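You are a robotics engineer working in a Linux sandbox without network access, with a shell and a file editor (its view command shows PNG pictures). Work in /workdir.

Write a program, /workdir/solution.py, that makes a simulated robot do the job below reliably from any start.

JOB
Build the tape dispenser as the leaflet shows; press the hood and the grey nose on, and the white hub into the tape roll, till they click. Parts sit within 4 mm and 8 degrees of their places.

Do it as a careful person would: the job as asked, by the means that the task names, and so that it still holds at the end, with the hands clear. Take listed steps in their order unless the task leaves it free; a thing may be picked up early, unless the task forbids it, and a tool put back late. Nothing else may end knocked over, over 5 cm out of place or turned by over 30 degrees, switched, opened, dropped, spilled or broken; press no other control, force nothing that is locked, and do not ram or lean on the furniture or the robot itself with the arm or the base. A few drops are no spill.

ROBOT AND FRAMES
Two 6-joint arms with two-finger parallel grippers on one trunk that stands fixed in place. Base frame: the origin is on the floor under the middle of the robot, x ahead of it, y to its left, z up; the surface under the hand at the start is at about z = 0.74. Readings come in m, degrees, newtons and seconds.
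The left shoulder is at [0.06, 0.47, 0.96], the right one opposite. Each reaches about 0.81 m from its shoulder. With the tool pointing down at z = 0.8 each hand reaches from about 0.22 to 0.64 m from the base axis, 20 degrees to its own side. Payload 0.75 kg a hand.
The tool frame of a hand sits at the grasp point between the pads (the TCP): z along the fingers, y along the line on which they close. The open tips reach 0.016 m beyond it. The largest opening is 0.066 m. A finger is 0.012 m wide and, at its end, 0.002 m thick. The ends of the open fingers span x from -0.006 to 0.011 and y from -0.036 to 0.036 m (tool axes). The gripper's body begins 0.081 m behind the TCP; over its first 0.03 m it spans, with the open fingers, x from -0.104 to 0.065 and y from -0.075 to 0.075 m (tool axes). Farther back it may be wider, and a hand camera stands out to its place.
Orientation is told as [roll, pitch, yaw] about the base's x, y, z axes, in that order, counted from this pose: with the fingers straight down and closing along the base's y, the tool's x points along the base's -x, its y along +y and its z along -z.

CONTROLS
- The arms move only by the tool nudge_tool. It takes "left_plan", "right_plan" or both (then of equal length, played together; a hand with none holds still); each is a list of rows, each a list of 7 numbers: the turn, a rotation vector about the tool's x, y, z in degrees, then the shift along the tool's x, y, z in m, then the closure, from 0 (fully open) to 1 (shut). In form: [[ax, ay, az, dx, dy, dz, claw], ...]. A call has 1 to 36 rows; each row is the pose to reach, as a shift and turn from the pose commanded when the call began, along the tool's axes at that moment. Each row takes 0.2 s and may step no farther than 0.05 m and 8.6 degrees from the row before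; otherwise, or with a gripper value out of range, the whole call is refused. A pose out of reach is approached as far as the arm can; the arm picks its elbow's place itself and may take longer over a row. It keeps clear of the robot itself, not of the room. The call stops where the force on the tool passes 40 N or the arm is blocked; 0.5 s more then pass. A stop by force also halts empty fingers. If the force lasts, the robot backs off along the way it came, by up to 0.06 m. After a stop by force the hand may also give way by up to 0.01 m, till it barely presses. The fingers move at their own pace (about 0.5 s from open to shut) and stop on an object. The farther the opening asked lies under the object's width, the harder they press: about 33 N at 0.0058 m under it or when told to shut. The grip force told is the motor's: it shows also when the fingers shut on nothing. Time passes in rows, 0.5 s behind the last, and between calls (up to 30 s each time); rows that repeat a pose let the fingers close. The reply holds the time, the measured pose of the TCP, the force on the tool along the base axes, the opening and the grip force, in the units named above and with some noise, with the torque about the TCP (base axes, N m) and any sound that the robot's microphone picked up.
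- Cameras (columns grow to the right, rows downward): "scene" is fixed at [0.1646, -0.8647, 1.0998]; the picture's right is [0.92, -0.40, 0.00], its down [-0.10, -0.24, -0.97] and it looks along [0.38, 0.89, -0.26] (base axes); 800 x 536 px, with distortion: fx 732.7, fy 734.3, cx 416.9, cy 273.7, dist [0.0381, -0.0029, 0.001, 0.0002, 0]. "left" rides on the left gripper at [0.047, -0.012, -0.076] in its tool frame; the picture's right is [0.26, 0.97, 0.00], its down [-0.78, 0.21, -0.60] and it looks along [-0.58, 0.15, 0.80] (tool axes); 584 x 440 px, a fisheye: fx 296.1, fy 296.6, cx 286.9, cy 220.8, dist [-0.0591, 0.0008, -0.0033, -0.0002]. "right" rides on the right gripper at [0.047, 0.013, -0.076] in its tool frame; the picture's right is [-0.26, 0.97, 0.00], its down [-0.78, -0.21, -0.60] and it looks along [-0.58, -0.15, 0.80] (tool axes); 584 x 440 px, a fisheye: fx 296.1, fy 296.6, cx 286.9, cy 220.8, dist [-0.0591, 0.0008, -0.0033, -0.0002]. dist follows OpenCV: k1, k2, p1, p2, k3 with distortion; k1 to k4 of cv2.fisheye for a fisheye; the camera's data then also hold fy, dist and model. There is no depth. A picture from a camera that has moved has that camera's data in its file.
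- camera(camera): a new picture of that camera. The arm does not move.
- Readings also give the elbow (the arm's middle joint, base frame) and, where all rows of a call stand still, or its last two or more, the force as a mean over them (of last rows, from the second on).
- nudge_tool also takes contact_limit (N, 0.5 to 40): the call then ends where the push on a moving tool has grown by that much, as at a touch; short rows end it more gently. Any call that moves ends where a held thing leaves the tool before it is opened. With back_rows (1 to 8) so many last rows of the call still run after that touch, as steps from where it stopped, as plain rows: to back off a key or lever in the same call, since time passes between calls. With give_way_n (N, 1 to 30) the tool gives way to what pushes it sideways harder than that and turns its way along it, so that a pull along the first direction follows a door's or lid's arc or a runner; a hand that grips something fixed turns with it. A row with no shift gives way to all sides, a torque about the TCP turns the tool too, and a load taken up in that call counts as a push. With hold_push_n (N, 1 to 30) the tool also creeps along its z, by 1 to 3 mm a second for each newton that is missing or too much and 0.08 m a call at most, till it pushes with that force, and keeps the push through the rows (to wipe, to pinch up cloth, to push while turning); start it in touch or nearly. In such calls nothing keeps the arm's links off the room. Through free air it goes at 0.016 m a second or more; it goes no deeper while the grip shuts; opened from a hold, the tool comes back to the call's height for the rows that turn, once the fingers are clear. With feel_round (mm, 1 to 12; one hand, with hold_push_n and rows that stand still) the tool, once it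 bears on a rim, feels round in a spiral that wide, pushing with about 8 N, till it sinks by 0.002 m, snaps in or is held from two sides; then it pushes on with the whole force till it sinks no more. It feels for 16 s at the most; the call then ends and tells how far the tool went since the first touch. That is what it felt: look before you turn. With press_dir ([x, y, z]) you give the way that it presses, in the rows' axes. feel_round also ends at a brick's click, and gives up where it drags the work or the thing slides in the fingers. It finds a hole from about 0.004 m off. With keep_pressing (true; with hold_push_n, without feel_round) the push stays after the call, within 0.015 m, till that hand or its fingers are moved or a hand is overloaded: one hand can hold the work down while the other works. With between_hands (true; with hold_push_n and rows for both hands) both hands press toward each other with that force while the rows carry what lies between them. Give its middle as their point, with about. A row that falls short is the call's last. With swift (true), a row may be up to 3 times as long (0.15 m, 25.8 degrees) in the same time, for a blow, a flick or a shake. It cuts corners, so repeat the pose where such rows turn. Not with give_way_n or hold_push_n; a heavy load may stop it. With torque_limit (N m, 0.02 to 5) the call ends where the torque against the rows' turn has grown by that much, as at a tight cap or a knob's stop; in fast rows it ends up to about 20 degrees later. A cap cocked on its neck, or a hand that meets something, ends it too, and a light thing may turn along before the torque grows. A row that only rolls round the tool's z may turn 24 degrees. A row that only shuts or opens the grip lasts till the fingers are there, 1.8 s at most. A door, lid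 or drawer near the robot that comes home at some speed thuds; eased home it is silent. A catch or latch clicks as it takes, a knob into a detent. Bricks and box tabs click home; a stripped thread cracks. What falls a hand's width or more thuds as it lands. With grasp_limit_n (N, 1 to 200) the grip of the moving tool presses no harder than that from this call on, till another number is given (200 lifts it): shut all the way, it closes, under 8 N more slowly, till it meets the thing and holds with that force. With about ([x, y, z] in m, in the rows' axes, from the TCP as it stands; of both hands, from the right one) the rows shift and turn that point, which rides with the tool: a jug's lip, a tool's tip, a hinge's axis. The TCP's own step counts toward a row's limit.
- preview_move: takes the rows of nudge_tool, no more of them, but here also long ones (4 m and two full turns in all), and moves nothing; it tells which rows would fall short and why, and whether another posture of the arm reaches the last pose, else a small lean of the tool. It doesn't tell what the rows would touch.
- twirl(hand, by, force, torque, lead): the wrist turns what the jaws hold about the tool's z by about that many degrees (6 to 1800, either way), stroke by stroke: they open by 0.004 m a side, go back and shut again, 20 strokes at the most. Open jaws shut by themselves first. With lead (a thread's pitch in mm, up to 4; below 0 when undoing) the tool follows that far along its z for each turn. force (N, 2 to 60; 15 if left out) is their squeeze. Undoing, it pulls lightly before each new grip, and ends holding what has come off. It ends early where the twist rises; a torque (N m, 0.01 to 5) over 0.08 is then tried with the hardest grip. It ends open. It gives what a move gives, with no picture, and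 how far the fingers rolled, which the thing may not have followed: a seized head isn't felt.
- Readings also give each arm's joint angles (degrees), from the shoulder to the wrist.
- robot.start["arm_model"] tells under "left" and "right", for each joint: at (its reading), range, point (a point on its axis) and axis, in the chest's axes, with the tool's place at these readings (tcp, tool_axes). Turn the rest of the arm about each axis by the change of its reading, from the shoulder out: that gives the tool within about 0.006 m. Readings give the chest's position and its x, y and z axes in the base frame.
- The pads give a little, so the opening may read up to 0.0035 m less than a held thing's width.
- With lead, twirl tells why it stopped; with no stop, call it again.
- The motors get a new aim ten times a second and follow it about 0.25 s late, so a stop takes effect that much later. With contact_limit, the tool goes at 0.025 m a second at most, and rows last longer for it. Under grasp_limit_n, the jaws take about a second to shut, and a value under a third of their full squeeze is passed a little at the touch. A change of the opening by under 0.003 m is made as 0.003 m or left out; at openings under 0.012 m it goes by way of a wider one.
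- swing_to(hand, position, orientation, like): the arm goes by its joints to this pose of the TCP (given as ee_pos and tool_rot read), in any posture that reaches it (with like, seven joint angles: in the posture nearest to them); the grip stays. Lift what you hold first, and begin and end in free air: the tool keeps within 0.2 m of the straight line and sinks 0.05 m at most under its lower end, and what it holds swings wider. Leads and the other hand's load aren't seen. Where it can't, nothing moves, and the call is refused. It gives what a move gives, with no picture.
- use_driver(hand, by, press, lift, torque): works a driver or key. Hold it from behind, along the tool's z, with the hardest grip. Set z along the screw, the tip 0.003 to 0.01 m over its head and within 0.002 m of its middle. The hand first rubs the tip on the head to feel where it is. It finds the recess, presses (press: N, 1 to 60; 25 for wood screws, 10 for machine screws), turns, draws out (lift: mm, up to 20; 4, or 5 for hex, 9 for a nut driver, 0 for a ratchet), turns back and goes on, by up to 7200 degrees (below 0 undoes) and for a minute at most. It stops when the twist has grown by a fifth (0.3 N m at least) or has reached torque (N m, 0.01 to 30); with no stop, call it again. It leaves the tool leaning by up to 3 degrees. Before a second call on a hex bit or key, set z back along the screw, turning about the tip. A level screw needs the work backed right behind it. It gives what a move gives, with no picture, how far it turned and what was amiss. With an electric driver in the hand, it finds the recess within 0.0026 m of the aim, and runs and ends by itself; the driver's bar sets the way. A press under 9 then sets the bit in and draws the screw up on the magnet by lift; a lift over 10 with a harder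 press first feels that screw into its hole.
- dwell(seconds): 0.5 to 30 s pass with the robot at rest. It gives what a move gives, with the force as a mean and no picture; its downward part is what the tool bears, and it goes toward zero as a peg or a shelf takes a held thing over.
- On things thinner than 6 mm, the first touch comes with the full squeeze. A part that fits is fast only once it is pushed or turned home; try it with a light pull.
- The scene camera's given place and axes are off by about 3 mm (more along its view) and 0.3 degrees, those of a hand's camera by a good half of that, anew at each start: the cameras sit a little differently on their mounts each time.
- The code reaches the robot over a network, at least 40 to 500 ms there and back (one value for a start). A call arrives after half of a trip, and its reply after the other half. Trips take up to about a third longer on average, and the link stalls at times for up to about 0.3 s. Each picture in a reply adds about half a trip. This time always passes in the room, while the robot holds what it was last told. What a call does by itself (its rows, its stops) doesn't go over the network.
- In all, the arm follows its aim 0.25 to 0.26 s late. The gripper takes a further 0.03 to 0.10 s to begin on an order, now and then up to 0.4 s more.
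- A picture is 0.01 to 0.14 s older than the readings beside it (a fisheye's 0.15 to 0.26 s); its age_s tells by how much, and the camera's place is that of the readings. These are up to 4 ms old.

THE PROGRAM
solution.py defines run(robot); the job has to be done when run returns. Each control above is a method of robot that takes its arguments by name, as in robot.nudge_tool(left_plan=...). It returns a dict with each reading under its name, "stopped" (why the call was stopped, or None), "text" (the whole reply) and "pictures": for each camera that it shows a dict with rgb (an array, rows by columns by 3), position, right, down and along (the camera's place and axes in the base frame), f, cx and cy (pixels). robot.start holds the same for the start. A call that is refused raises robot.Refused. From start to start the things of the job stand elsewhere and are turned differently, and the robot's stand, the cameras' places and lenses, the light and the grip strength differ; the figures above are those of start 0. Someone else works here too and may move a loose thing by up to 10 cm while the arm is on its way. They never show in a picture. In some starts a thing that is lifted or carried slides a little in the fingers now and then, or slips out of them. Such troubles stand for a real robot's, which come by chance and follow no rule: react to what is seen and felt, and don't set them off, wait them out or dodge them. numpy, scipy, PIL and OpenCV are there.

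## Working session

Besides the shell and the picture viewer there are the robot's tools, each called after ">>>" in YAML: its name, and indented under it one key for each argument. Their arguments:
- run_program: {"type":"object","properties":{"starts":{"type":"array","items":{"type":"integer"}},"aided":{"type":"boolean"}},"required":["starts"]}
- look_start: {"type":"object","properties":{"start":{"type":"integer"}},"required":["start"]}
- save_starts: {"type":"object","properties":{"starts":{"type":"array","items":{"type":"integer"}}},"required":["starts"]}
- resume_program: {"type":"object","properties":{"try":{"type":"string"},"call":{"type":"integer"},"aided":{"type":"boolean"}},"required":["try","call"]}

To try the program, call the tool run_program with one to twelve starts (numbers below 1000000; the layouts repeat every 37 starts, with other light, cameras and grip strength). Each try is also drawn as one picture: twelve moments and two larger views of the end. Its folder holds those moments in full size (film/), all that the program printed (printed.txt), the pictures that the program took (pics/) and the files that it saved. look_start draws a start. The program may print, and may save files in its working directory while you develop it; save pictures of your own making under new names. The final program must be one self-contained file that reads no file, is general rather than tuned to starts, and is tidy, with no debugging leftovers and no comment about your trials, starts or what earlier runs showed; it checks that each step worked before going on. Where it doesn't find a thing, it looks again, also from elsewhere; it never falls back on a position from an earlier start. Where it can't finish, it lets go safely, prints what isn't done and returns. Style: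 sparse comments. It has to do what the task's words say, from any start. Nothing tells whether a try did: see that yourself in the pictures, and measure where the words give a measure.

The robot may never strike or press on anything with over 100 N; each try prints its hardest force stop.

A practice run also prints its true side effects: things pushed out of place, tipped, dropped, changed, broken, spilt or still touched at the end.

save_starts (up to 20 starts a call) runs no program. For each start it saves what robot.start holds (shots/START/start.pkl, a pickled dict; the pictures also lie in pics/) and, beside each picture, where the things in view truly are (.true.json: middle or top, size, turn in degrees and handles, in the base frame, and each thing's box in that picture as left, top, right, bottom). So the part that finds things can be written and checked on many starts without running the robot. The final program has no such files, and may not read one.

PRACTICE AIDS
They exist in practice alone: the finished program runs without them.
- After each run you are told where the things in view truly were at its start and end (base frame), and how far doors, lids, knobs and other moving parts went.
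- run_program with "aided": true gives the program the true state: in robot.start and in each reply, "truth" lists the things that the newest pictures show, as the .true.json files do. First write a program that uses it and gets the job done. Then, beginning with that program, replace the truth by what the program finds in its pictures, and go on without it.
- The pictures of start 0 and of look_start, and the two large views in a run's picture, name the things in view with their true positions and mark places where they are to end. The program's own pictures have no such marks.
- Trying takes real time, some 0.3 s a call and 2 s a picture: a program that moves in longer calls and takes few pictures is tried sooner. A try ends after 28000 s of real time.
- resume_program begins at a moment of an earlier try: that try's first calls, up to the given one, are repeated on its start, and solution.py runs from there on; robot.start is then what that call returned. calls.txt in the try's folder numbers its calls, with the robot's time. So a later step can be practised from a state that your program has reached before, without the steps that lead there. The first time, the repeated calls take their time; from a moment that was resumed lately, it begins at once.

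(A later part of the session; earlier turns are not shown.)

View /workdir/tmp/o.png

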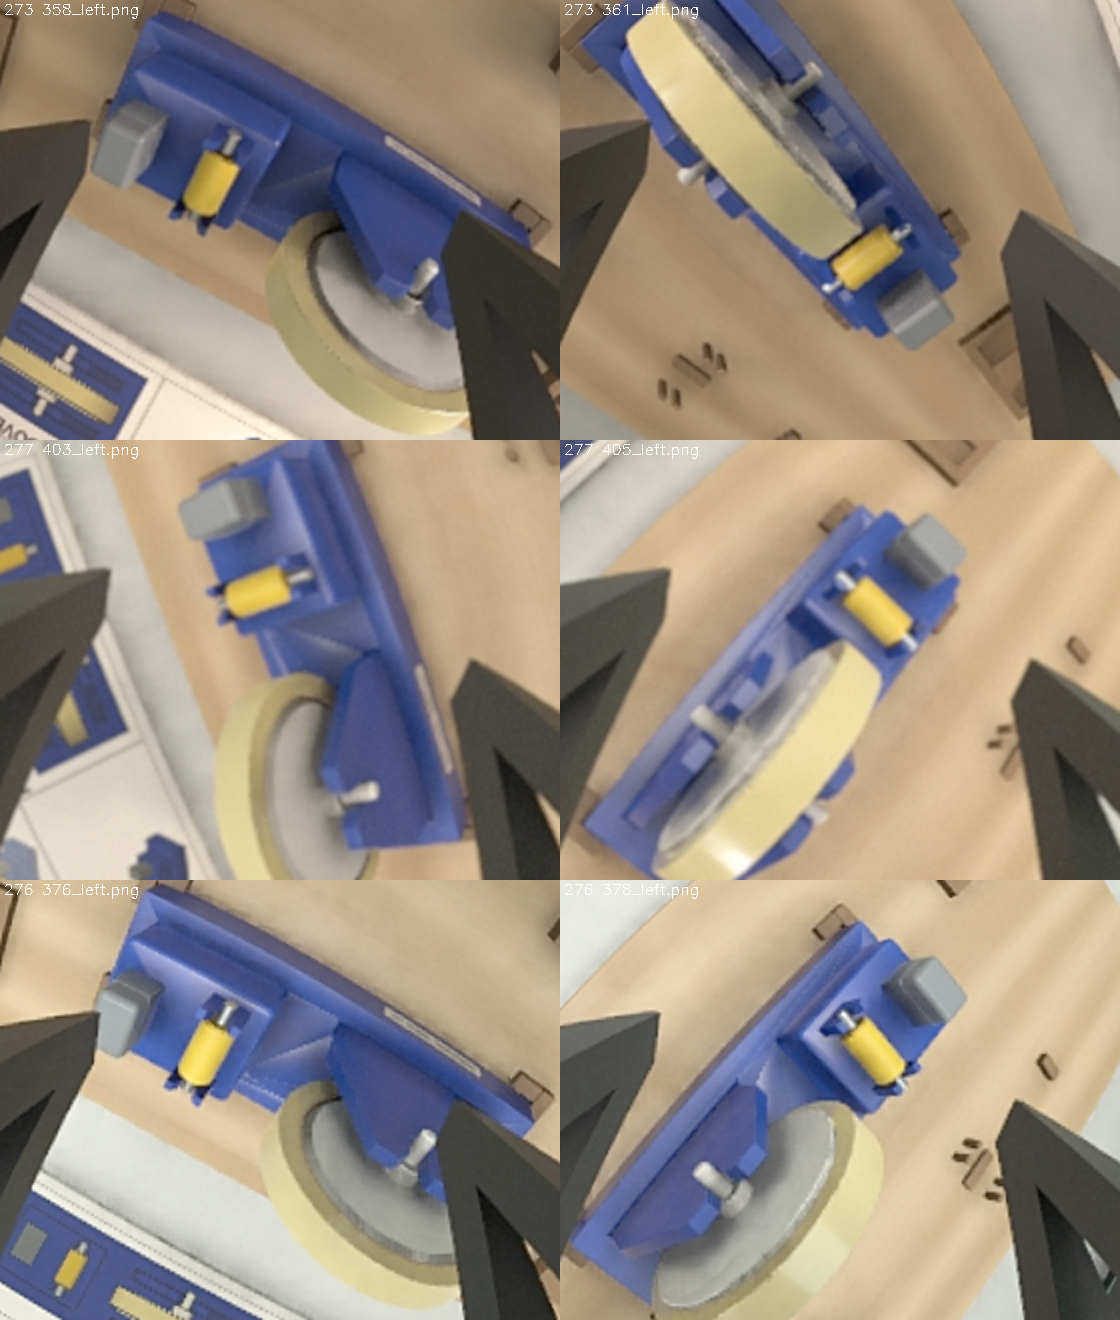

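>>> run_program:
  starts: [281,282,283,284,285,286,287,288,289,290,291,292]

```text
start 281: the program ran to its end; ended at 761 s after 368 calls; force stops 0; side effects: none; picture: runs/032_start281/film.png
truly, at the start (base frame, m): side plate middle [0.486, 0.25, 0.792], turned -90.0 degrees; iron weight middle [0.638, -0.194, 0.752], turned -43.0 degrees; side plate middle [0.534, 0.25, 0.792], turned -90.0 degrees; iron weight middle [0.581, -0.238, 0.767], turned 17.0 degrees; guide roller middle [0.38, -0.035, 0.76], turned -90.0 degrees; tape hub middle [0.385, 0.1, 0.778], turned -90.0 degrees; weight hood middle [0.338, -0.254, 0.77], turned -45.0 degrees; grey tape nose middle [0.498, -0.109, 0.757], turned -31.0 degrees; new tape roll middle [0.385, 0.24, 0.779], turned -90.0 degrees; dispenser work board middle [0.46, 0.03, 0.758], turned -90.0 degrees; dispenser base middle [0.5, 0.03, 0.76], turned -90.0 degrees
truly, at the end (base frame, m): side plate middle [0.481, 0.073, 0.796], turned -90.0 degrees; side plate middle [0.519, 0.073, 0.796], turned -90.0 degrees; guide roller middle [0.5, -0.007, 0.805], turned -90.0 degrees; tape hub middle [0.499, 0.073, 0.824], turned 91.0 degrees; weight hood middle [0.5, -0.024, 0.792], turned -90.0 degrees; grey tape nose middle [0.5, -0.042, 0.81], turned -89.0 degrees; new tape roll middle [0.499, 0.073, 0.824], turned 91.0 degrees; bright steel tab middle [0.625, -0.431, 0.764], turned -90.0 degrees; black plastic sleeve middle [0.625, -0.467, 0.761], turned -90.0 degrees; rusty reject tab middle [0.625, -0.503, 0.764], turned -90.0 degrees
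The tape dispenser is built.

start 282: the program ran to its end; ended at 3135 s after 699 calls; force stops 1, the hardest at 40 N; side effects: td hub on the floor; picture: runs/032_start282/film.png
truly, at the start (base frame, m): side plate middle [0.536, 0.3, 0.792], turned -90.0 degrees; iron weight middle [0.632, 0.182, 0.767], turned 42.0 degrees; side plate middle [0.584, 0.3, 0.792], turned -90.0 degrees; iron weight middle [0.649, -0.043, 0.767], turned 172.0 degrees; guide roller middle [0.43, 0.014, 0.76], turned -90.0 degrees; tape hub middle [0.435, 0.15, 0.778], turned -90.0 degrees; weight hood middle [0.349, -0.126, 0.767], turned 137.0 degrees; grey tape nose middle [0.438, -0.038, 0.757], turned 60.0 degrees; new tape roll middle [0.435, 0.29, 0.779], turned -90.0 degrees; dispenser work board middle [0.51, 0.08, 0.758], turned -90.0 degrees; dispenser base middle [0.55, 0.08, 0.76], turned -90.0 degrees
truly, at the end (base frame, m): side plate middle [0.533, 0.122, 0.796], turned -90.0 degrees; side plate middle [0.571, 0.123, 0.796], turned -90.0 degrees; guide roller middle [0.553, 0.043, 0.805], turned -90.0 degrees; tape hub middle [0.17, 0.102, 0.071], turned -133.0 degrees; weight hood middle [0.552, 0.027, 0.792], turned -90.0 degrees; grey tape nose middle [0.552, 0.009, 0.81], turned 91.0 degrees; new tape roll middle [0.17, 0.102, 0.071], turned -149.0 degrees
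Trying again, as the weight does not go in.
Trying again, as the right arm was stopped on its way.
The weight has fallen.
Trying again, as the right arm was stopped on its way.
The weight has fallen.
Trying again, as the left arm was stopped on its way.
The weight has fallen.
Trying again, as the hood is slipping.
Trying again, as the left arm was stopped on its way.
The hub with the roll has fallen.
Stopping, as the hub with the roll is not to be found.
Not done: fitting the hub with the roll.

start 283: the program ran to its end; ended at 847 s after 381 calls; force stops 0; side effects: none; picture: runs/032_start283/film.png
truly, at the start (base frame, m): side plate middle [0.536, 0.2, 0.792], turned -90.0 degrees; iron weight middle [0.644, -0.107, 0.767], turned 149.0 degrees; side plate middle [0.584, 0.2, 0.792], turned -90.0 degrees; iron weight middle [0.64, 0.065, 0.767], turned 146.0 degrees; guide roller middle [0.43, -0.085, 0.76], turned -90.0 degrees; tape hub middle [0.435, 0.05, 0.778], turned -90.0 degrees; weight hood middle [0.393, -0.306, 0.77], turned 83.0 degrees; grey tape nose middle [0.489, -0.129, 0.757], turned -102.0 degrees; new tape roll middle [0.435, 0.19, 0.779], turned -90.0 degrees; dispenser work board middle [0.51, -0.02, 0.758], turned -90.0 degrees; dispenser base middle [0.55, -0.02, 0.76], turned -90.0 degrees
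truly, at the end (base frame, m): side plate middle [0.531, 0.021, 0.796], turned -90.0 degrees; side plate middle [0.57, 0.021, 0.796], turned -90.0 degrees; guide roller middle [0.549, -0.058, 0.805], turned -90.0 degrees; tape hub middle [0.549, 0.022, 0.824], turned 90.0 degrees; weight hood middle [0.55, -0.074, 0.792], turned -90.0 degrees; grey tape nose middle [0.55, -0.092, 0.81], turned -90.0 degrees; new tape roll middle [0.549, 0.022, 0.824], turned 90.0 degrees
The tape dispenser is built.

start 284: the program ran to its end; ended at 798 s after 344 calls; force stops 0; side effects: none; picture: runs/032_start284/film.png
truly, at the start (base frame, m): side plate middle [0.486, 0.2, 0.792], turned -90.0 degrees; iron weight middle [0.615, -0.229, 0.763], turned 91.0 degrees; side plate middle [0.534, 0.2, 0.792], turned -90.0 degrees; iron weight middle [0.53, -0.27, 0.769], turned -90.0 degrees; guide roller middle [0.38, -0.086, 0.76], turned -90.0 degrees; tape hub middle [0.385, 0.05, 0.778], turned -90.0 degrees; weight hood middle [0.457, -0.334, 0.77], turned 164.0 degrees; grey tape nose middle [0.365, -0.352, 0.753], turned -96.0 degrees; new tape roll middle [0.385, 0.19, 0.779], turned -90.0 degrees; dispenser work board middle [0.46, -0.02, 0.758], turned -90.0 degrees; dispenser base middle [0.5, -0.02, 0.76], turned -90.0 degrees
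truly, at the end (base frame, m): side plate middle [0.481, 0.02, 0.796], turned -90.0 degrees; side plate middle [0.518, 0.02, 0.796], turned -90.0 degrees; guide roller middle [0.5, -0.06, 0.805], turned -89.0 degrees; tape hub middle [0.499, 0.02, 0.824], turned 90.0 degrees; weight hood middle [0.5, -0.075, 0.792], turned -89.0 degrees; grey tape nose middle [0.5, -0.093, 0.81], turned -90.0 degrees; new tape roll middle [0.499, 0.02, 0.824], turned 90.0 degrees; bright steel tab middle [0.625, -0.481, 0.764], turned -90.0 degrees; black plastic sleeve middle [0.625, -0.517, 0.761], turned -90.0 degrees; rusty reject tab middle [0.625, -0.553, 0.764], turned -90.0 degrees
The tape dispenser is built.

start 285: the program ran to its end; ended at 908 s after 402 calls; force stops 3, the hardest at 40 N; side effects: none; picture: runs/032_start285/film.png
truly, at the start (base frame, m): side plate middle [0.536, 0.2, 0.792], turned -90.0 degrees; iron weight middle [0.645, 0.068, 0.767], turned 98.0 degrees; side plate middle [0.584, 0.2, 0.792], turned -90.0 degrees; iron weight middle [0.671, -0.136, 0.762], turned -99.0 degrees; guide roller middle [0.43, -0.085, 0.76], turned -90.0 degrees; tape hub middle [0.435, 0.05, 0.778], turned -90.0 degrees; weight hood middle [0.517, -0.216, 0.77], turned -72.0 degrees; grey tape nose middle [0.341, 0.158, 0.748], turned -174.0 degrees; new tape roll middle [0.435, 0.19, 0.779], turned -90.0 degrees; dispenser work board middle [0.51, -0.02, 0.758], turned -90.0 degrees; dispenser base middle [0.55, -0.02, 0.76], turned -90.0 degrees
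truly, at the end (base frame, m): side plate middle [0.533, 0.024, 0.796], turned -90.0 degrees; side plate middle [0.57, 0.024, 0.796], turned -90.0 degrees; guide roller middle [0.55, -0.057, 0.805], turned -91.0 degrees; tape hub middle [0.551, 0.023, 0.824], turned 90.0 degrees; weight hood middle [0.551, -0.072, 0.792], turned -90.0 degrees; grey tape nose middle [0.551, -0.09, 0.81], turned -91.0 degrees; new tape roll middle [0.551, 0.023, 0.824], turned 90.0 degrees
Trying again, as the left arm was stopped on its way.
Trying again, as the left arm was stopped on its way.
The tape dispenser is built.

start 286: the program ran to its end; ended at 727 s after 383 calls; force stops 0; side effects: none; picture: runs/032_start286/film.png
truly, at the start (base frame, m): side plate middle [0.486, 0.25, 0.792], turned -90.0 degrees; iron weight middle [0.525, -0.276, 0.767], turned 110.0 degrees; side plate middle [0.534, 0.25, 0.792], turned -90.0 degrees; iron weight middle [0.581, -0.101, 0.767], turned 32.0 degrees; guide roller middle [0.38, -0.035, 0.76], turned -90.0 degrees; tape hub middle [0.385, 0.1, 0.778], turned -90.0 degrees; weight hood middle [0.349, -0.276, 0.77], turned -157.0 degrees; grey tape nose middle [0.287, 0.045, 0.748], turned 37.0 degrees; new tape roll middle [0.385, 0.24, 0.779], turned -90.0 degrees; dispenser work board middle [0.46, 0.03, 0.758], turned -90.0 degrees; dispenser base middle [0.5, 0.03, 0.76], turned -90.0 degrees
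truly, at the end (base frame, m): side plate middle [0.482, 0.072, 0.796], turned -90.0 degrees; side plate middle [0.521, 0.072, 0.796], turned -90.0 degrees; guide roller middle [0.503, -0.008, 0.805], turned -90.0 degrees; tape hub middle [0.5, 0.073, 0.824], turned 90.0 degrees; weight hood middle [0.501, -0.024, 0.792], turned -90.0 degrees; grey tape nose middle [0.501, -0.042, 0.81], turned -90.0 degrees; new tape roll middle [0.5, 0.073, 0.824], turned 90.0 degrees; rusty reject tab middle [0.625, -0.503, 0.764], turned -90.0 degrees; black plastic sleeve middle [0.625, -0.467, 0.761], turned -90.0 degrees; bright steel tab middle [0.625, -0.431, 0.764], turned -90.0 degrees; bright steel tab middle [0.625, -0.539, 0.764], turned -90.0 degrees
The tape dispenser is built.

start 287: the program ran to its end; ended at 795 s after 385 calls; force stops 0; side effects: none; picture: runs/032_start287/film.png
truly, at the start (base frame, m): side plate middle [0.436, 0.15, 0.792], turned -90.0 degrees; iron weight middle [0.585, 0.036, 0.752], turned 17.0 degrees; side plate middle [0.484, 0.15, 0.792], turned -90.0 degrees; iron weight middle [0.521, -0.091, 0.767], turned 68.0 degrees; guide roller middle [0.33, -0.136, 0.76], turned -90.0 degrees; tape hub middle [0.335, 0.0, 0.778], turned -90.0 degrees; weight hood middle [0.316, -0.328, 0.77], turned 178.0 degrees; grey tape nose middle [0.299, -0.27, 0.757], turned -118.0 degrees; new tape roll middle [0.335, 0.14, 0.779], turned -90.0 degrees; dispenser base middle [0.45, -0.07, 0.76], turned -90.0 degrees; dispenser work board middle [0.41, -0.07, 0.758], turned -90.0 degrees; tape dispenser leaflet middle [0.74, -0.079, 0.873], turned -95.0 degrees; bright steel tab middle [0.575, -0.531, 0.764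], turned -90.0 degrees
truly, at the end (base frame, m): side plate middle [0.432, -0.027, 0.796], turned -90.0 degrees; side plate middle [0.47, -0.027, 0.796], turned -90.0 degrees; tape hub middle [0.452, -0.027, 0.824], turned 90.0 degrees; weight hood middle [0.451, -0.123, 0.792], turned -90.0 degrees; grey tape nose middle [0.451, -0.141, 0.81], turned -89.0 degrees; new tape roll middle [0.452, -0.027, 0.824], turned 90.0 degrees; black plastic sleeve middle [0.575, -0.567, 0.761], turned -90.0 degrees; black plastic sleeve middle [0.625, -0.549, 0.761], turned -90.0 degrees
The tape dispenser is built.

start 288: the program ran to its end; ended at 719 s after 366 calls; force stops 0; side effects: none; picture: runs/032_start288/film.png
truly, at the start (base frame, m): side plate middle [0.536, 0.25, 0.792], turned -90.0 degrees; iron weight middle [0.634, -0.083, 0.767], turned 158.0 degrees; side plate middle [0.584, 0.25, 0.792], turned -90.0 degrees; iron weight middle [0.683, -0.151, 0.752], turned 29.0 degrees; guide roller middle [0.43, -0.035, 0.76], turned -90.0 degrees; tape hub middle [0.435, 0.1, 0.778], turned -90.0 degrees; weight hood middle [0.374, -0.234, 0.77], turned -66.0 degrees; grey tape nose middle [0.57, -0.354, 0.748], turned 115.0 degrees; new tape roll middle [0.435, 0.24, 0.779], turned -90.0 degrees; dispenser work board middle [0.51, 0.03, 0.758], turned -90.0 degrees; dispenser base middle [0.55, 0.03, 0.76], turned -90.0 degrees
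truly, at the end (base frame, m): side plate middle [0.531, 0.073, 0.796], turned -90.0 degrees; side plate middle [0.569, 0.072, 0.796], turned -90.0 degrees; guide roller middle [0.55, -0.007, 0.805], turned -88.0 degrees; tape hub middle [0.549, 0.072, 0.824], turned -90.0 degrees; weight hood middle [0.551, -0.023, 0.792], turned -89.0 degrees; grey tape nose middle [0.551, -0.041, 0.81], turned -89.0 degrees; new tape roll middle [0.549, 0.072, 0.824], turned -90.0 degrees
The tape dispenser is built.

start 289: the program ran to its end; ended at 735 s after 362 calls; force stops 0; side effects: none; picture: runs/032_start289/film.png
truly, at the start (base frame, m): side plate middle [0.436, 0.2, 0.792], turned -90.0 degrees; iron weight middle [0.544, 0.113, 0.767], turned -24.0 degrees; side plate middle [0.484, 0.2, 0.792], turned -90.0 degrees; iron weight middle [0.481, -0.354, 0.764], turned -157.0 degrees; guide roller middle [0.33, -0.085, 0.76], turned -90.0 degrees; tape hub middle [0.335, 0.05, 0.778], turned -90.0 degrees; weight hood middle [0.375, -0.3, 0.77], turned 165.0 degrees; grey tape nose middle [0.39, -0.052, 0.757], turned 78.0 degrees; new tape roll middle [0.335, 0.19, 0.779], turned -90.0 degrees; dispenser base middle [0.45, -0.02, 0.76], turned -90.0 degrees; dispenser work board middle [0.41, -0.02, 0.758], turned -90.0 degrees; tape dispenser leaflet middle [0.684, 0.015, 0.873], turned -89.0 degrees
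truly, at the end (base frame, m): side plate middle [0.432, 0.022, 0.796], turned -90.0 degrees; side plate middle [0.47, 0.022, 0.796], turned -90.0 degrees; guide roller middle [0.45, -0.057, 0.805], turned -91.0 degrees; tape hub middle [0.449, 0.022, 0.824], turned 90.0 degrees; weight hood middle [0.451, -0.073, 0.792], turned -90.0 degrees; grey tape nose middle [0.451, -0.091, 0.81], turned -90.0 degrees; new tape roll middle [0.449, 0.022, 0.824], turned 90.0 degrees; bright steel tab middle [0.575, -0.481, 0.764], turned -90.0 degrees; black plastic sleeve middle [0.575, -0.517, 0.761], turned -90.0 degrees; black plastic sleeve middle [0.625, -0.499, 0.761], turned -90.0 degrees; bright steel tab middle [0.625, -0.535, 0.764], turned -90.0 degrees; black plastic sleeve middle [0.625, -0.571, 0.761], turned -90.0 degrees
The tape dispenser is built.

start 290: the program ran to its end; ended at 722 s after 362 calls; force stops 0; side effects: none; picture: runs/032_start290/film.png
truly, at the start (base frame, m): side plate middle [0.436, 0.25, 0.792], turned -90.0 degrees; iron weight middle [0.537, -0.025, 0.767], turned 80.0 degrees; side plate middle [0.484, 0.25, 0.792], turned -90.0 degrees; iron weight middle [0.588, -0.169, 0.752], turned 13.0 degrees; guide roller middle [0.33, -0.035, 0.76], turned -90.0 degrees; tape hub middle [0.335, 0.1, 0.778], turned -90.0 degrees; weight hood middle [0.41, -0.218, 0.77], turned 77.0 degrees; grey tape nose middle [0.412, -0.146, 0.757], turned -27.0 degrees; new tape roll middle [0.335, 0.24, 0.779], turned -90.0 degrees; dispenser base middle [0.45, 0.03, 0.76], turned -90.0 degrees; dispenser work board middle [0.41, 0.03, 0.758], turned -90.0 degrees; tape dispenser leaflet middle [0.733, 0.098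, 0.873], turned -107.0 degrees
truly, at the end (base frame, m): side plate middle [0.431, 0.072, 0.796], turned -90.0 degrees; side plate middle [0.47, 0.072, 0.796], turned -90.0 degrees; guide roller middle [0.448, -0.007, 0.805], turned -91.0 degrees; tape hub middle [0.45, 0.072, 0.824], turned 91.0 degrees; weight hood middle [0.45, -0.024, 0.792], turned -91.0 degrees; grey tape nose middle [0.45, -0.042, 0.81], turned -91.0 degrees; new tape roll middle [0.45, 0.072, 0.824], turned 91.0 degrees; black plastic sleeve middle [0.575, -0.467, 0.761], turned -90.0 degrees; bright steel tab middle [0.625, -0.485, 0.764], turned -90.0 degrees; black plastic sleeve middle [0.625, -0.449, 0.761], turned -90.0 degrees; black plastic sleeve middle [0.625, -0.521, 0.761], turned -90.0 degrees
The tape dispenser is built.

start 291: the program ran to its end; ended at 679 s after 346 calls; force stops 0; side effects: none; picture: runs/032_start291/film.png
truly, at the start (base frame, m): side plate middle [0.486, 0.3, 0.792], turned -90.0 degrees; iron weight middle [0.633, -0.089, 0.752], turned 10.0 degrees; side plate middle [0.534, 0.3, 0.792], turned -90.0 degrees; iron weight middle [0.595, 0.042, 0.767], turned -57.0 degrees; guide roller middle [0.38, 0.014, 0.76], turned -90.0 degrees; tape hub middle [0.385, 0.15, 0.778], turned -90.0 degrees; weight hood middle [0.307, -0.097, 0.768], turned 13.0 degrees; grey tape nose middle [0.389, -0.181, 0.757], turned -86.0 degrees; new tape roll middle [0.385, 0.29, 0.779], turned -90.0 degrees; dispenser base middle [0.5, 0.08, 0.76], turned -90.0 degrees; dispenser work board middle [0.46, 0.08, 0.758], turned -90.0 degrees
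truly, at the end (base frame, m): side plate middle [0.48, 0.122, 0.796], turned -89.0 degrees; side plate middle [0.519, 0.122, 0.796], turned -90.0 degrees; guide roller middle [0.501, 0.042, 0.805], turned -91.0 degrees; tape hub middle [0.498, 0.122, 0.824], turned 91.0 degrees; weight hood middle [0.5, 0.026, 0.792], turned -89.0 degrees; grey tape nose middle [0.5, 0.008, 0.81], turned -89.0 degrees; new tape roll middle [0.498, 0.122, 0.824], turned 91.0 degrees
The tape dispenser is built.

start 292: the program ran to its end; ended at 650 s after 330 calls; force stops 0; side effects: none; picture: runs/032_start292/film.png
truly, at the start (base frame, m): side plate middle [0.486, 0.2, 0.792], turned -90.0 degrees; iron weight middle [0.548, -0.332, 0.767], turned -41.0 degrees; side plate middle [0.534, 0.2, 0.792], turned -90.0 degrees; iron weight middle [0.618, -0.31, 0.758], turned 18.0 degrees; guide roller middle [0.38, -0.085, 0.76], turned -90.0 degrees; tape hub middle [0.385, 0.05, 0.778], turned -90.0 degrees; weight hood middle [0.461, -0.314, 0.77], turned 144.0 degrees; grey tape nose middle [0.331, -0.253, 0.757], turned 176.0 degrees; new tape roll middle [0.385, 0.19, 0.779], turned -90.0 degrees; dispenser work board middle [0.46, -0.02, 0.758], turned -90.0 degrees; dispenser base middle [0.5, -0.02, 0.76], turned -90.0 degrees
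truly, at the end (base frame, m): side plate middle [0.48, 0.022, 0.796], turned -90.0 degrees; side plate middle [0.519, 0.022, 0.796], turned -89.0 degrees; guide roller middle [0.5, -0.058, 0.805], turned -90.0 degrees; tape hub middle [0.498, 0.022, 0.824], turned 91.0 degrees; weight hood middle [0.5, -0.074, 0.792], turned -90.0 degrees; new tape roll middle [0.498, 0.022, 0.824], turned 91.0 degrees; bright steel tab middle [0.625, -0.481, 0.764], turned -90.0 degrees; black plastic sleeve middle [0.625, -0.517, 0.761], turned -90.0 degrees
The tape dispenser is built.
```

```bash
cd /workdir && python3 - <<'EOF'
import glob,cv2,numpy as np
rows=[]
for s in (287,292):
    fs=sorted([f for f in glob.glob(f'runs/032_start{s}/pics/*.png') if 'scene' not in f],key=lambda f:int(f.split('/')[-1].split('_')[0]))
    ims=[]
    for f in fs[-2:]:
        im=cv2.imread(f); im=(255*(im/255.)**0.7).astype(np.uint8)
        im=cv2.resize(im[70:290,150:430],None,fx=1.6,fy=1.6,interpolation=cv2.INTER_CUBIC); cv2.putText(im,f'{s} {f.split("/")[-1]}',(3,14),0,0.5,(255,255,255)); ims.append(im)
    rows.append(np.hstack(ims))
cv2.imwrite('tmp/o.png',np.vstack(rows))
EOF
```

```text
(no output)
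```

View /workdir/tmp/o.png

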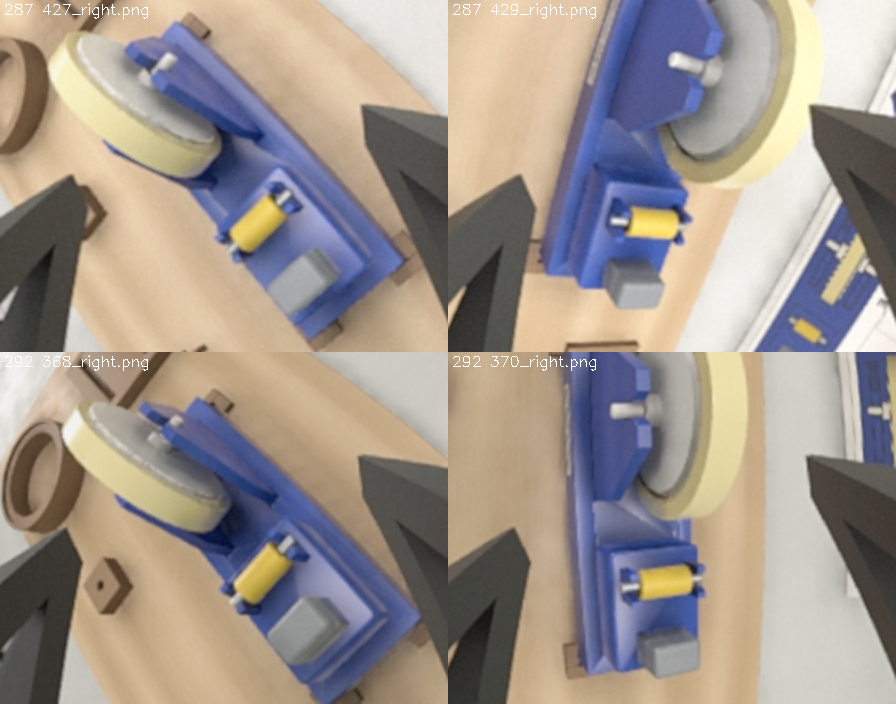

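View /workdir/runs/032_start282/film.png

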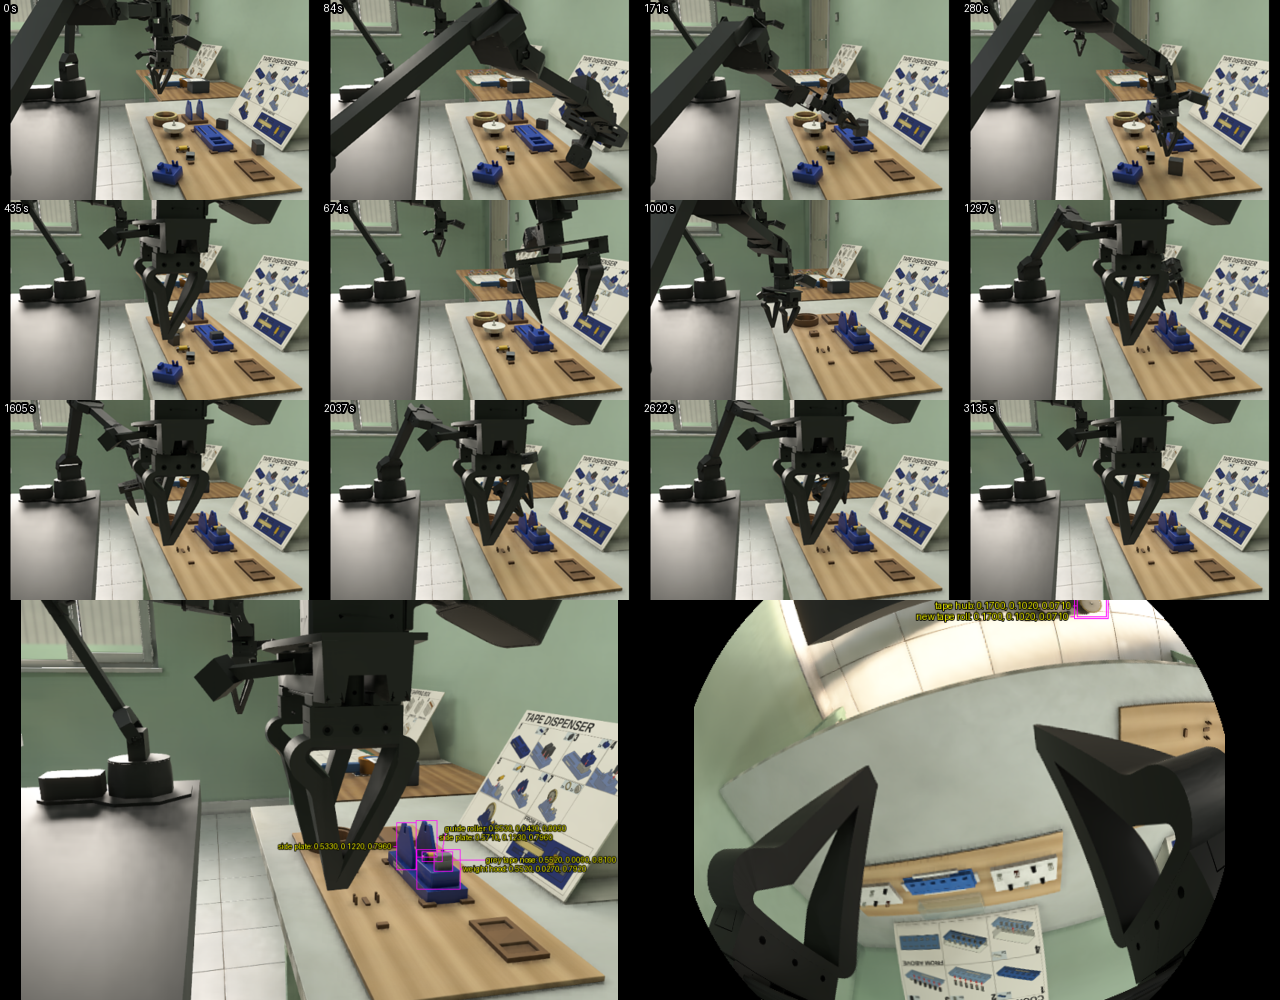

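```bash
cd /workdir && awk '$2>870 && $2<1010 {printf "%s:%s:%s  ", $1,$2,substr($4,1,3)}' runs/032_start282/calls.txt; echo; ls runs/032_start282/pics | grep png | sort -n | awk -F_ '$1>430 && $1<560' | tr '\n' ' '; echo; grep -c camera runs/032_start282/calls.txt; ls runs/032_start282/pics | grep -c png; cat runs/032_start282/pics/$(ls runs/032_start282/pics | grep json | sort -n | sed -n 150p) | head -c 600
```

```text
445:871.5:nud  446:871.5:cam  447:873.2:nud  448:873.2:cam  449:875.7:nud  450:877.9:nud  451:879.2:nud  452:879.3:cam  453:881.5:nud  454:881.5:cam  455:883.1:nud  456:884.0:nud  457:885.1:nud  458:886.2:nud  459:887.1:nud  460:888.1:nud  461:889.1:nud  462:890.5:nud  463:892.0:nud  464:892.1:cam  465:897.2:nud  466:897.2:cam  467:899.8:nud  468:901.1:nud  469:901.2:cam  470:902.8:nud  471:902.9:cam  472:904.7:nud  473:904.8:cam  474:907.8:nud  475:913.6:nud  476:917.1:nud  477:918.3:nud  478:918.4:cam  479:922.6:nud  480:922.7:cam  481:925.2:nud  482:925.2:cam  483:927.6:nud  484:927.7:cam  485:929.5:nud  486:930.8:nud  487:932.8:nud  488:932.9:cam  489:940.3:nud  490:941.2:nud  491:946.2:nud  492:946.3:cam  493:951.4:nud  494:951.5:cam  495:953.9:nud  496:953.9:cam  497:956.3:nud  498:956.4:cam  499:958.0:nud  500:959.4:nud  501:961.3:nud  502:961.4:cam  503:964.8:nud  504:968.5:nud  505:969.6:nud  506:970.4:swi  507:975.9:nud  508:980.8:nud  509:980.9:cam  510:982.6:nud  511:987.2:nud  512:988.4:nud  513:988.4:cam  514:999.7:cam  
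431_left.png 435_left.png 437_left.png 443_left.png 447_left.png 450_left.png 452_left.png 454_left.png 458_left.png 460_left.png 462_left.png 465_left.png 467_left.png 473_left.png 478_left.png 480_left.png 482_left.png 485_left.png 489_left.png 491_left.png 493_left.png 498_left.png 500_left.png 510_left.png 512_left.png 515_left.png 517_left.png 519_left.png 524_left.png 526_right.png 529_right.png 531_right.png 535_right.png 539_right.png 541_left.png 543_left.png 545_left.png 549_left.png 557_right.png 
232
235
{"position": [0.4791, 0.0841, 0.9791], "right": [-0.3414, -0.6711, 0.6581], "down": [-0.7584, 0.6103, 0.2289], "along": [-0.5553, -0.4209, -0.7173], "f": 296.1, "cx": 286.9, "cy": 220.8, "fy": 296.6, "dist": [-0.0591, 0.0008, -0.0033, -0.0002], "model": "fisheye", "age_s": 0.211}
```

```bash
cd /workdir && python3 - <<'EOF'
import glob,cv2,numpy as np
d='runs/032_start282'
calls=[l.split() for l in open(d+'/calls.txt') if 'camera' in l]
fs=sorted(glob.glob(d+'/pics/*.png'),key=lambda f:int(f.split('/')[-1].split('_')[0]))[3:]
at={int(c[0]):f for c,f in zip(calls,fs)}
ims=[]
for n in (473,478,484,488,492,498,502,509,513):
    im=cv2.imread(at[n]); im=(255*(im/255.)**0.7).astype(np.uint8)
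    im=cv2.resize(im,(400,301)); cv2.putText(im,f'#{n} {at[n].split("/")[-1]}',(3,14),0,0.5,(255,255,255)); ims.append(im)
cv2.imwrite('tmp/o.png',np.vstack([np.hstack(ims[i:i+3]) for i in range(0,9,3)]))
EOF
```

```text
(no output)
```

View /workdir/tmp/o.png

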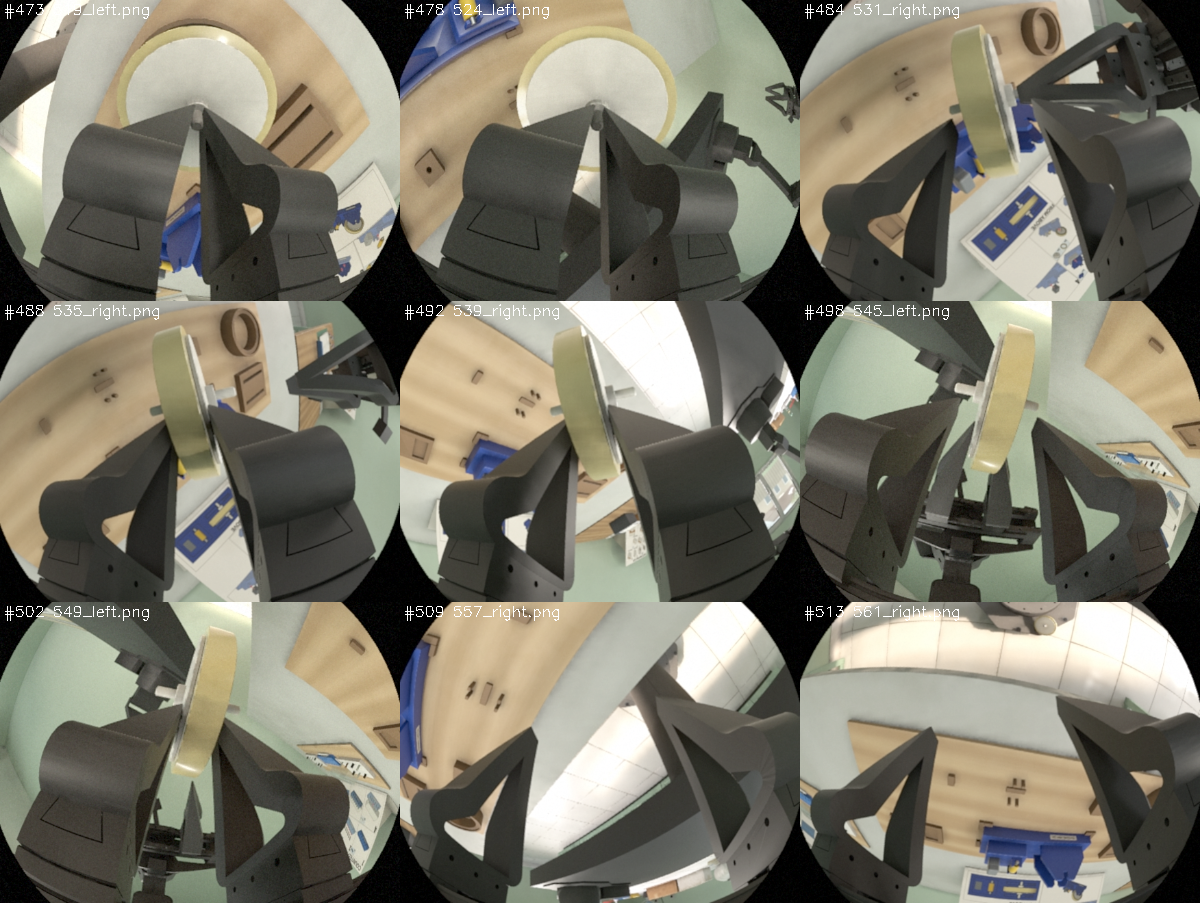

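>>> run_program:
  starts: [293]

```text
start 293: the program ran to its end; ended at 571 s after 321 calls; force stops 0; side effects: none; picture: runs/033_start293/film.png
truly, at the start (base frame, m): side plate middle [0.486, 0.15, 0.792], turned -90.0 degrees; iron weight middle [0.621, -0.151, 0.762], turned -77.0 degrees; side plate middle [0.534, 0.15, 0.792], turned -90.0 degrees; iron weight middle [0.549, -0.375, 0.767], turned -110.0 degrees; guide roller middle [0.38, -0.135, 0.76], turned -90.0 degrees; tape hub middle [0.385, 0.0, 0.778], turned -90.0 degrees; weight hood middle [0.446, -0.242, 0.77], turned 33.0 degrees; grey tape nose middle [0.286, -0.247, 0.748], turned -36.0 degrees; new tape roll middle [0.385, 0.14, 0.779], turned -90.0 degrees; dispenser work board middle [0.46, -0.07, 0.758], turned -90.0 degrees; dispenser base middle [0.5, -0.07, 0.76], turned -90.0 degrees
truly, at the end (base frame, m): side plate middle [0.48, -0.028, 0.796], turned -90.0 degrees; side plate middle [0.518, -0.027, 0.796], turned -90.0 degrees; guide roller middle [0.498, -0.108, 0.805], turned -90.0 degrees; tape hub middle [0.499, -0.027, 0.824], turned 90.0 degrees; weight hood middle [0.5, -0.124, 0.792], turned -90.0 degrees; grey tape nose middle [0.5, -0.142, 0.81], turned -90.0 degrees; new tape roll middle [0.499, -0.027, 0.824], turned 90.0 degrees; bright steel tab middle [0.625, -0.531, 0.764], turned -90.0 degrees; black plastic sleeve middle [0.625, -0.567, 0.761], turned -90.0 degrees
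Trying again, as the hub is not where it was.
The tape dispenser is built.
```

```bash
cd /workdir && cmp solution.py runs/030_start257/solution.py && cmp solution.py runs/032_start292/solution.py && echo unchanged; grep -n "#" solution.py | grep -v -- "# ------" ; grep -n -E "open\(|import " solution.py; grep -c -i "fallen" runs/03[012]_start*/printed.txt | grep -v ":0"; grep -l "Trying again" runs/03[012]_start*/printed.txt | wc -l
```

```text
unchanged
238:# The work frame has its origin on the board under the middle of the dispenser's base.
241:# Lowest and highest tint of each paint, counted from the board's wood.
548:        # A bevelled edge shows a little inside the sharp one.
731:# How far each joint trails its aim (degrees) when it last went down or up in angle,
732:# by: 1, the elbow's reach, the wrist's reach, the lever of the tool about the joint. A load adds its sag per N m.
767:        # The error: lasting and passing offsets of the joints, and a shift of the whole arm.
2051:        # The pads centre the part and mostly square it up.
2145:        # On the rim, the play in the joints makes the part seem some mm lower than it is.
2:import contextlib
3:import copy
4:import itertools
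6:import cv2
7:import numpy as np
8:from scipy.linalg import block_diag
9:from scipy.ndimage import gaussian_filter1d
10:from scipy.spatial import ConvexHull
11:from scipy.spatial.transform import Rotation
runs/032_start282/printed.txt:4
8
```

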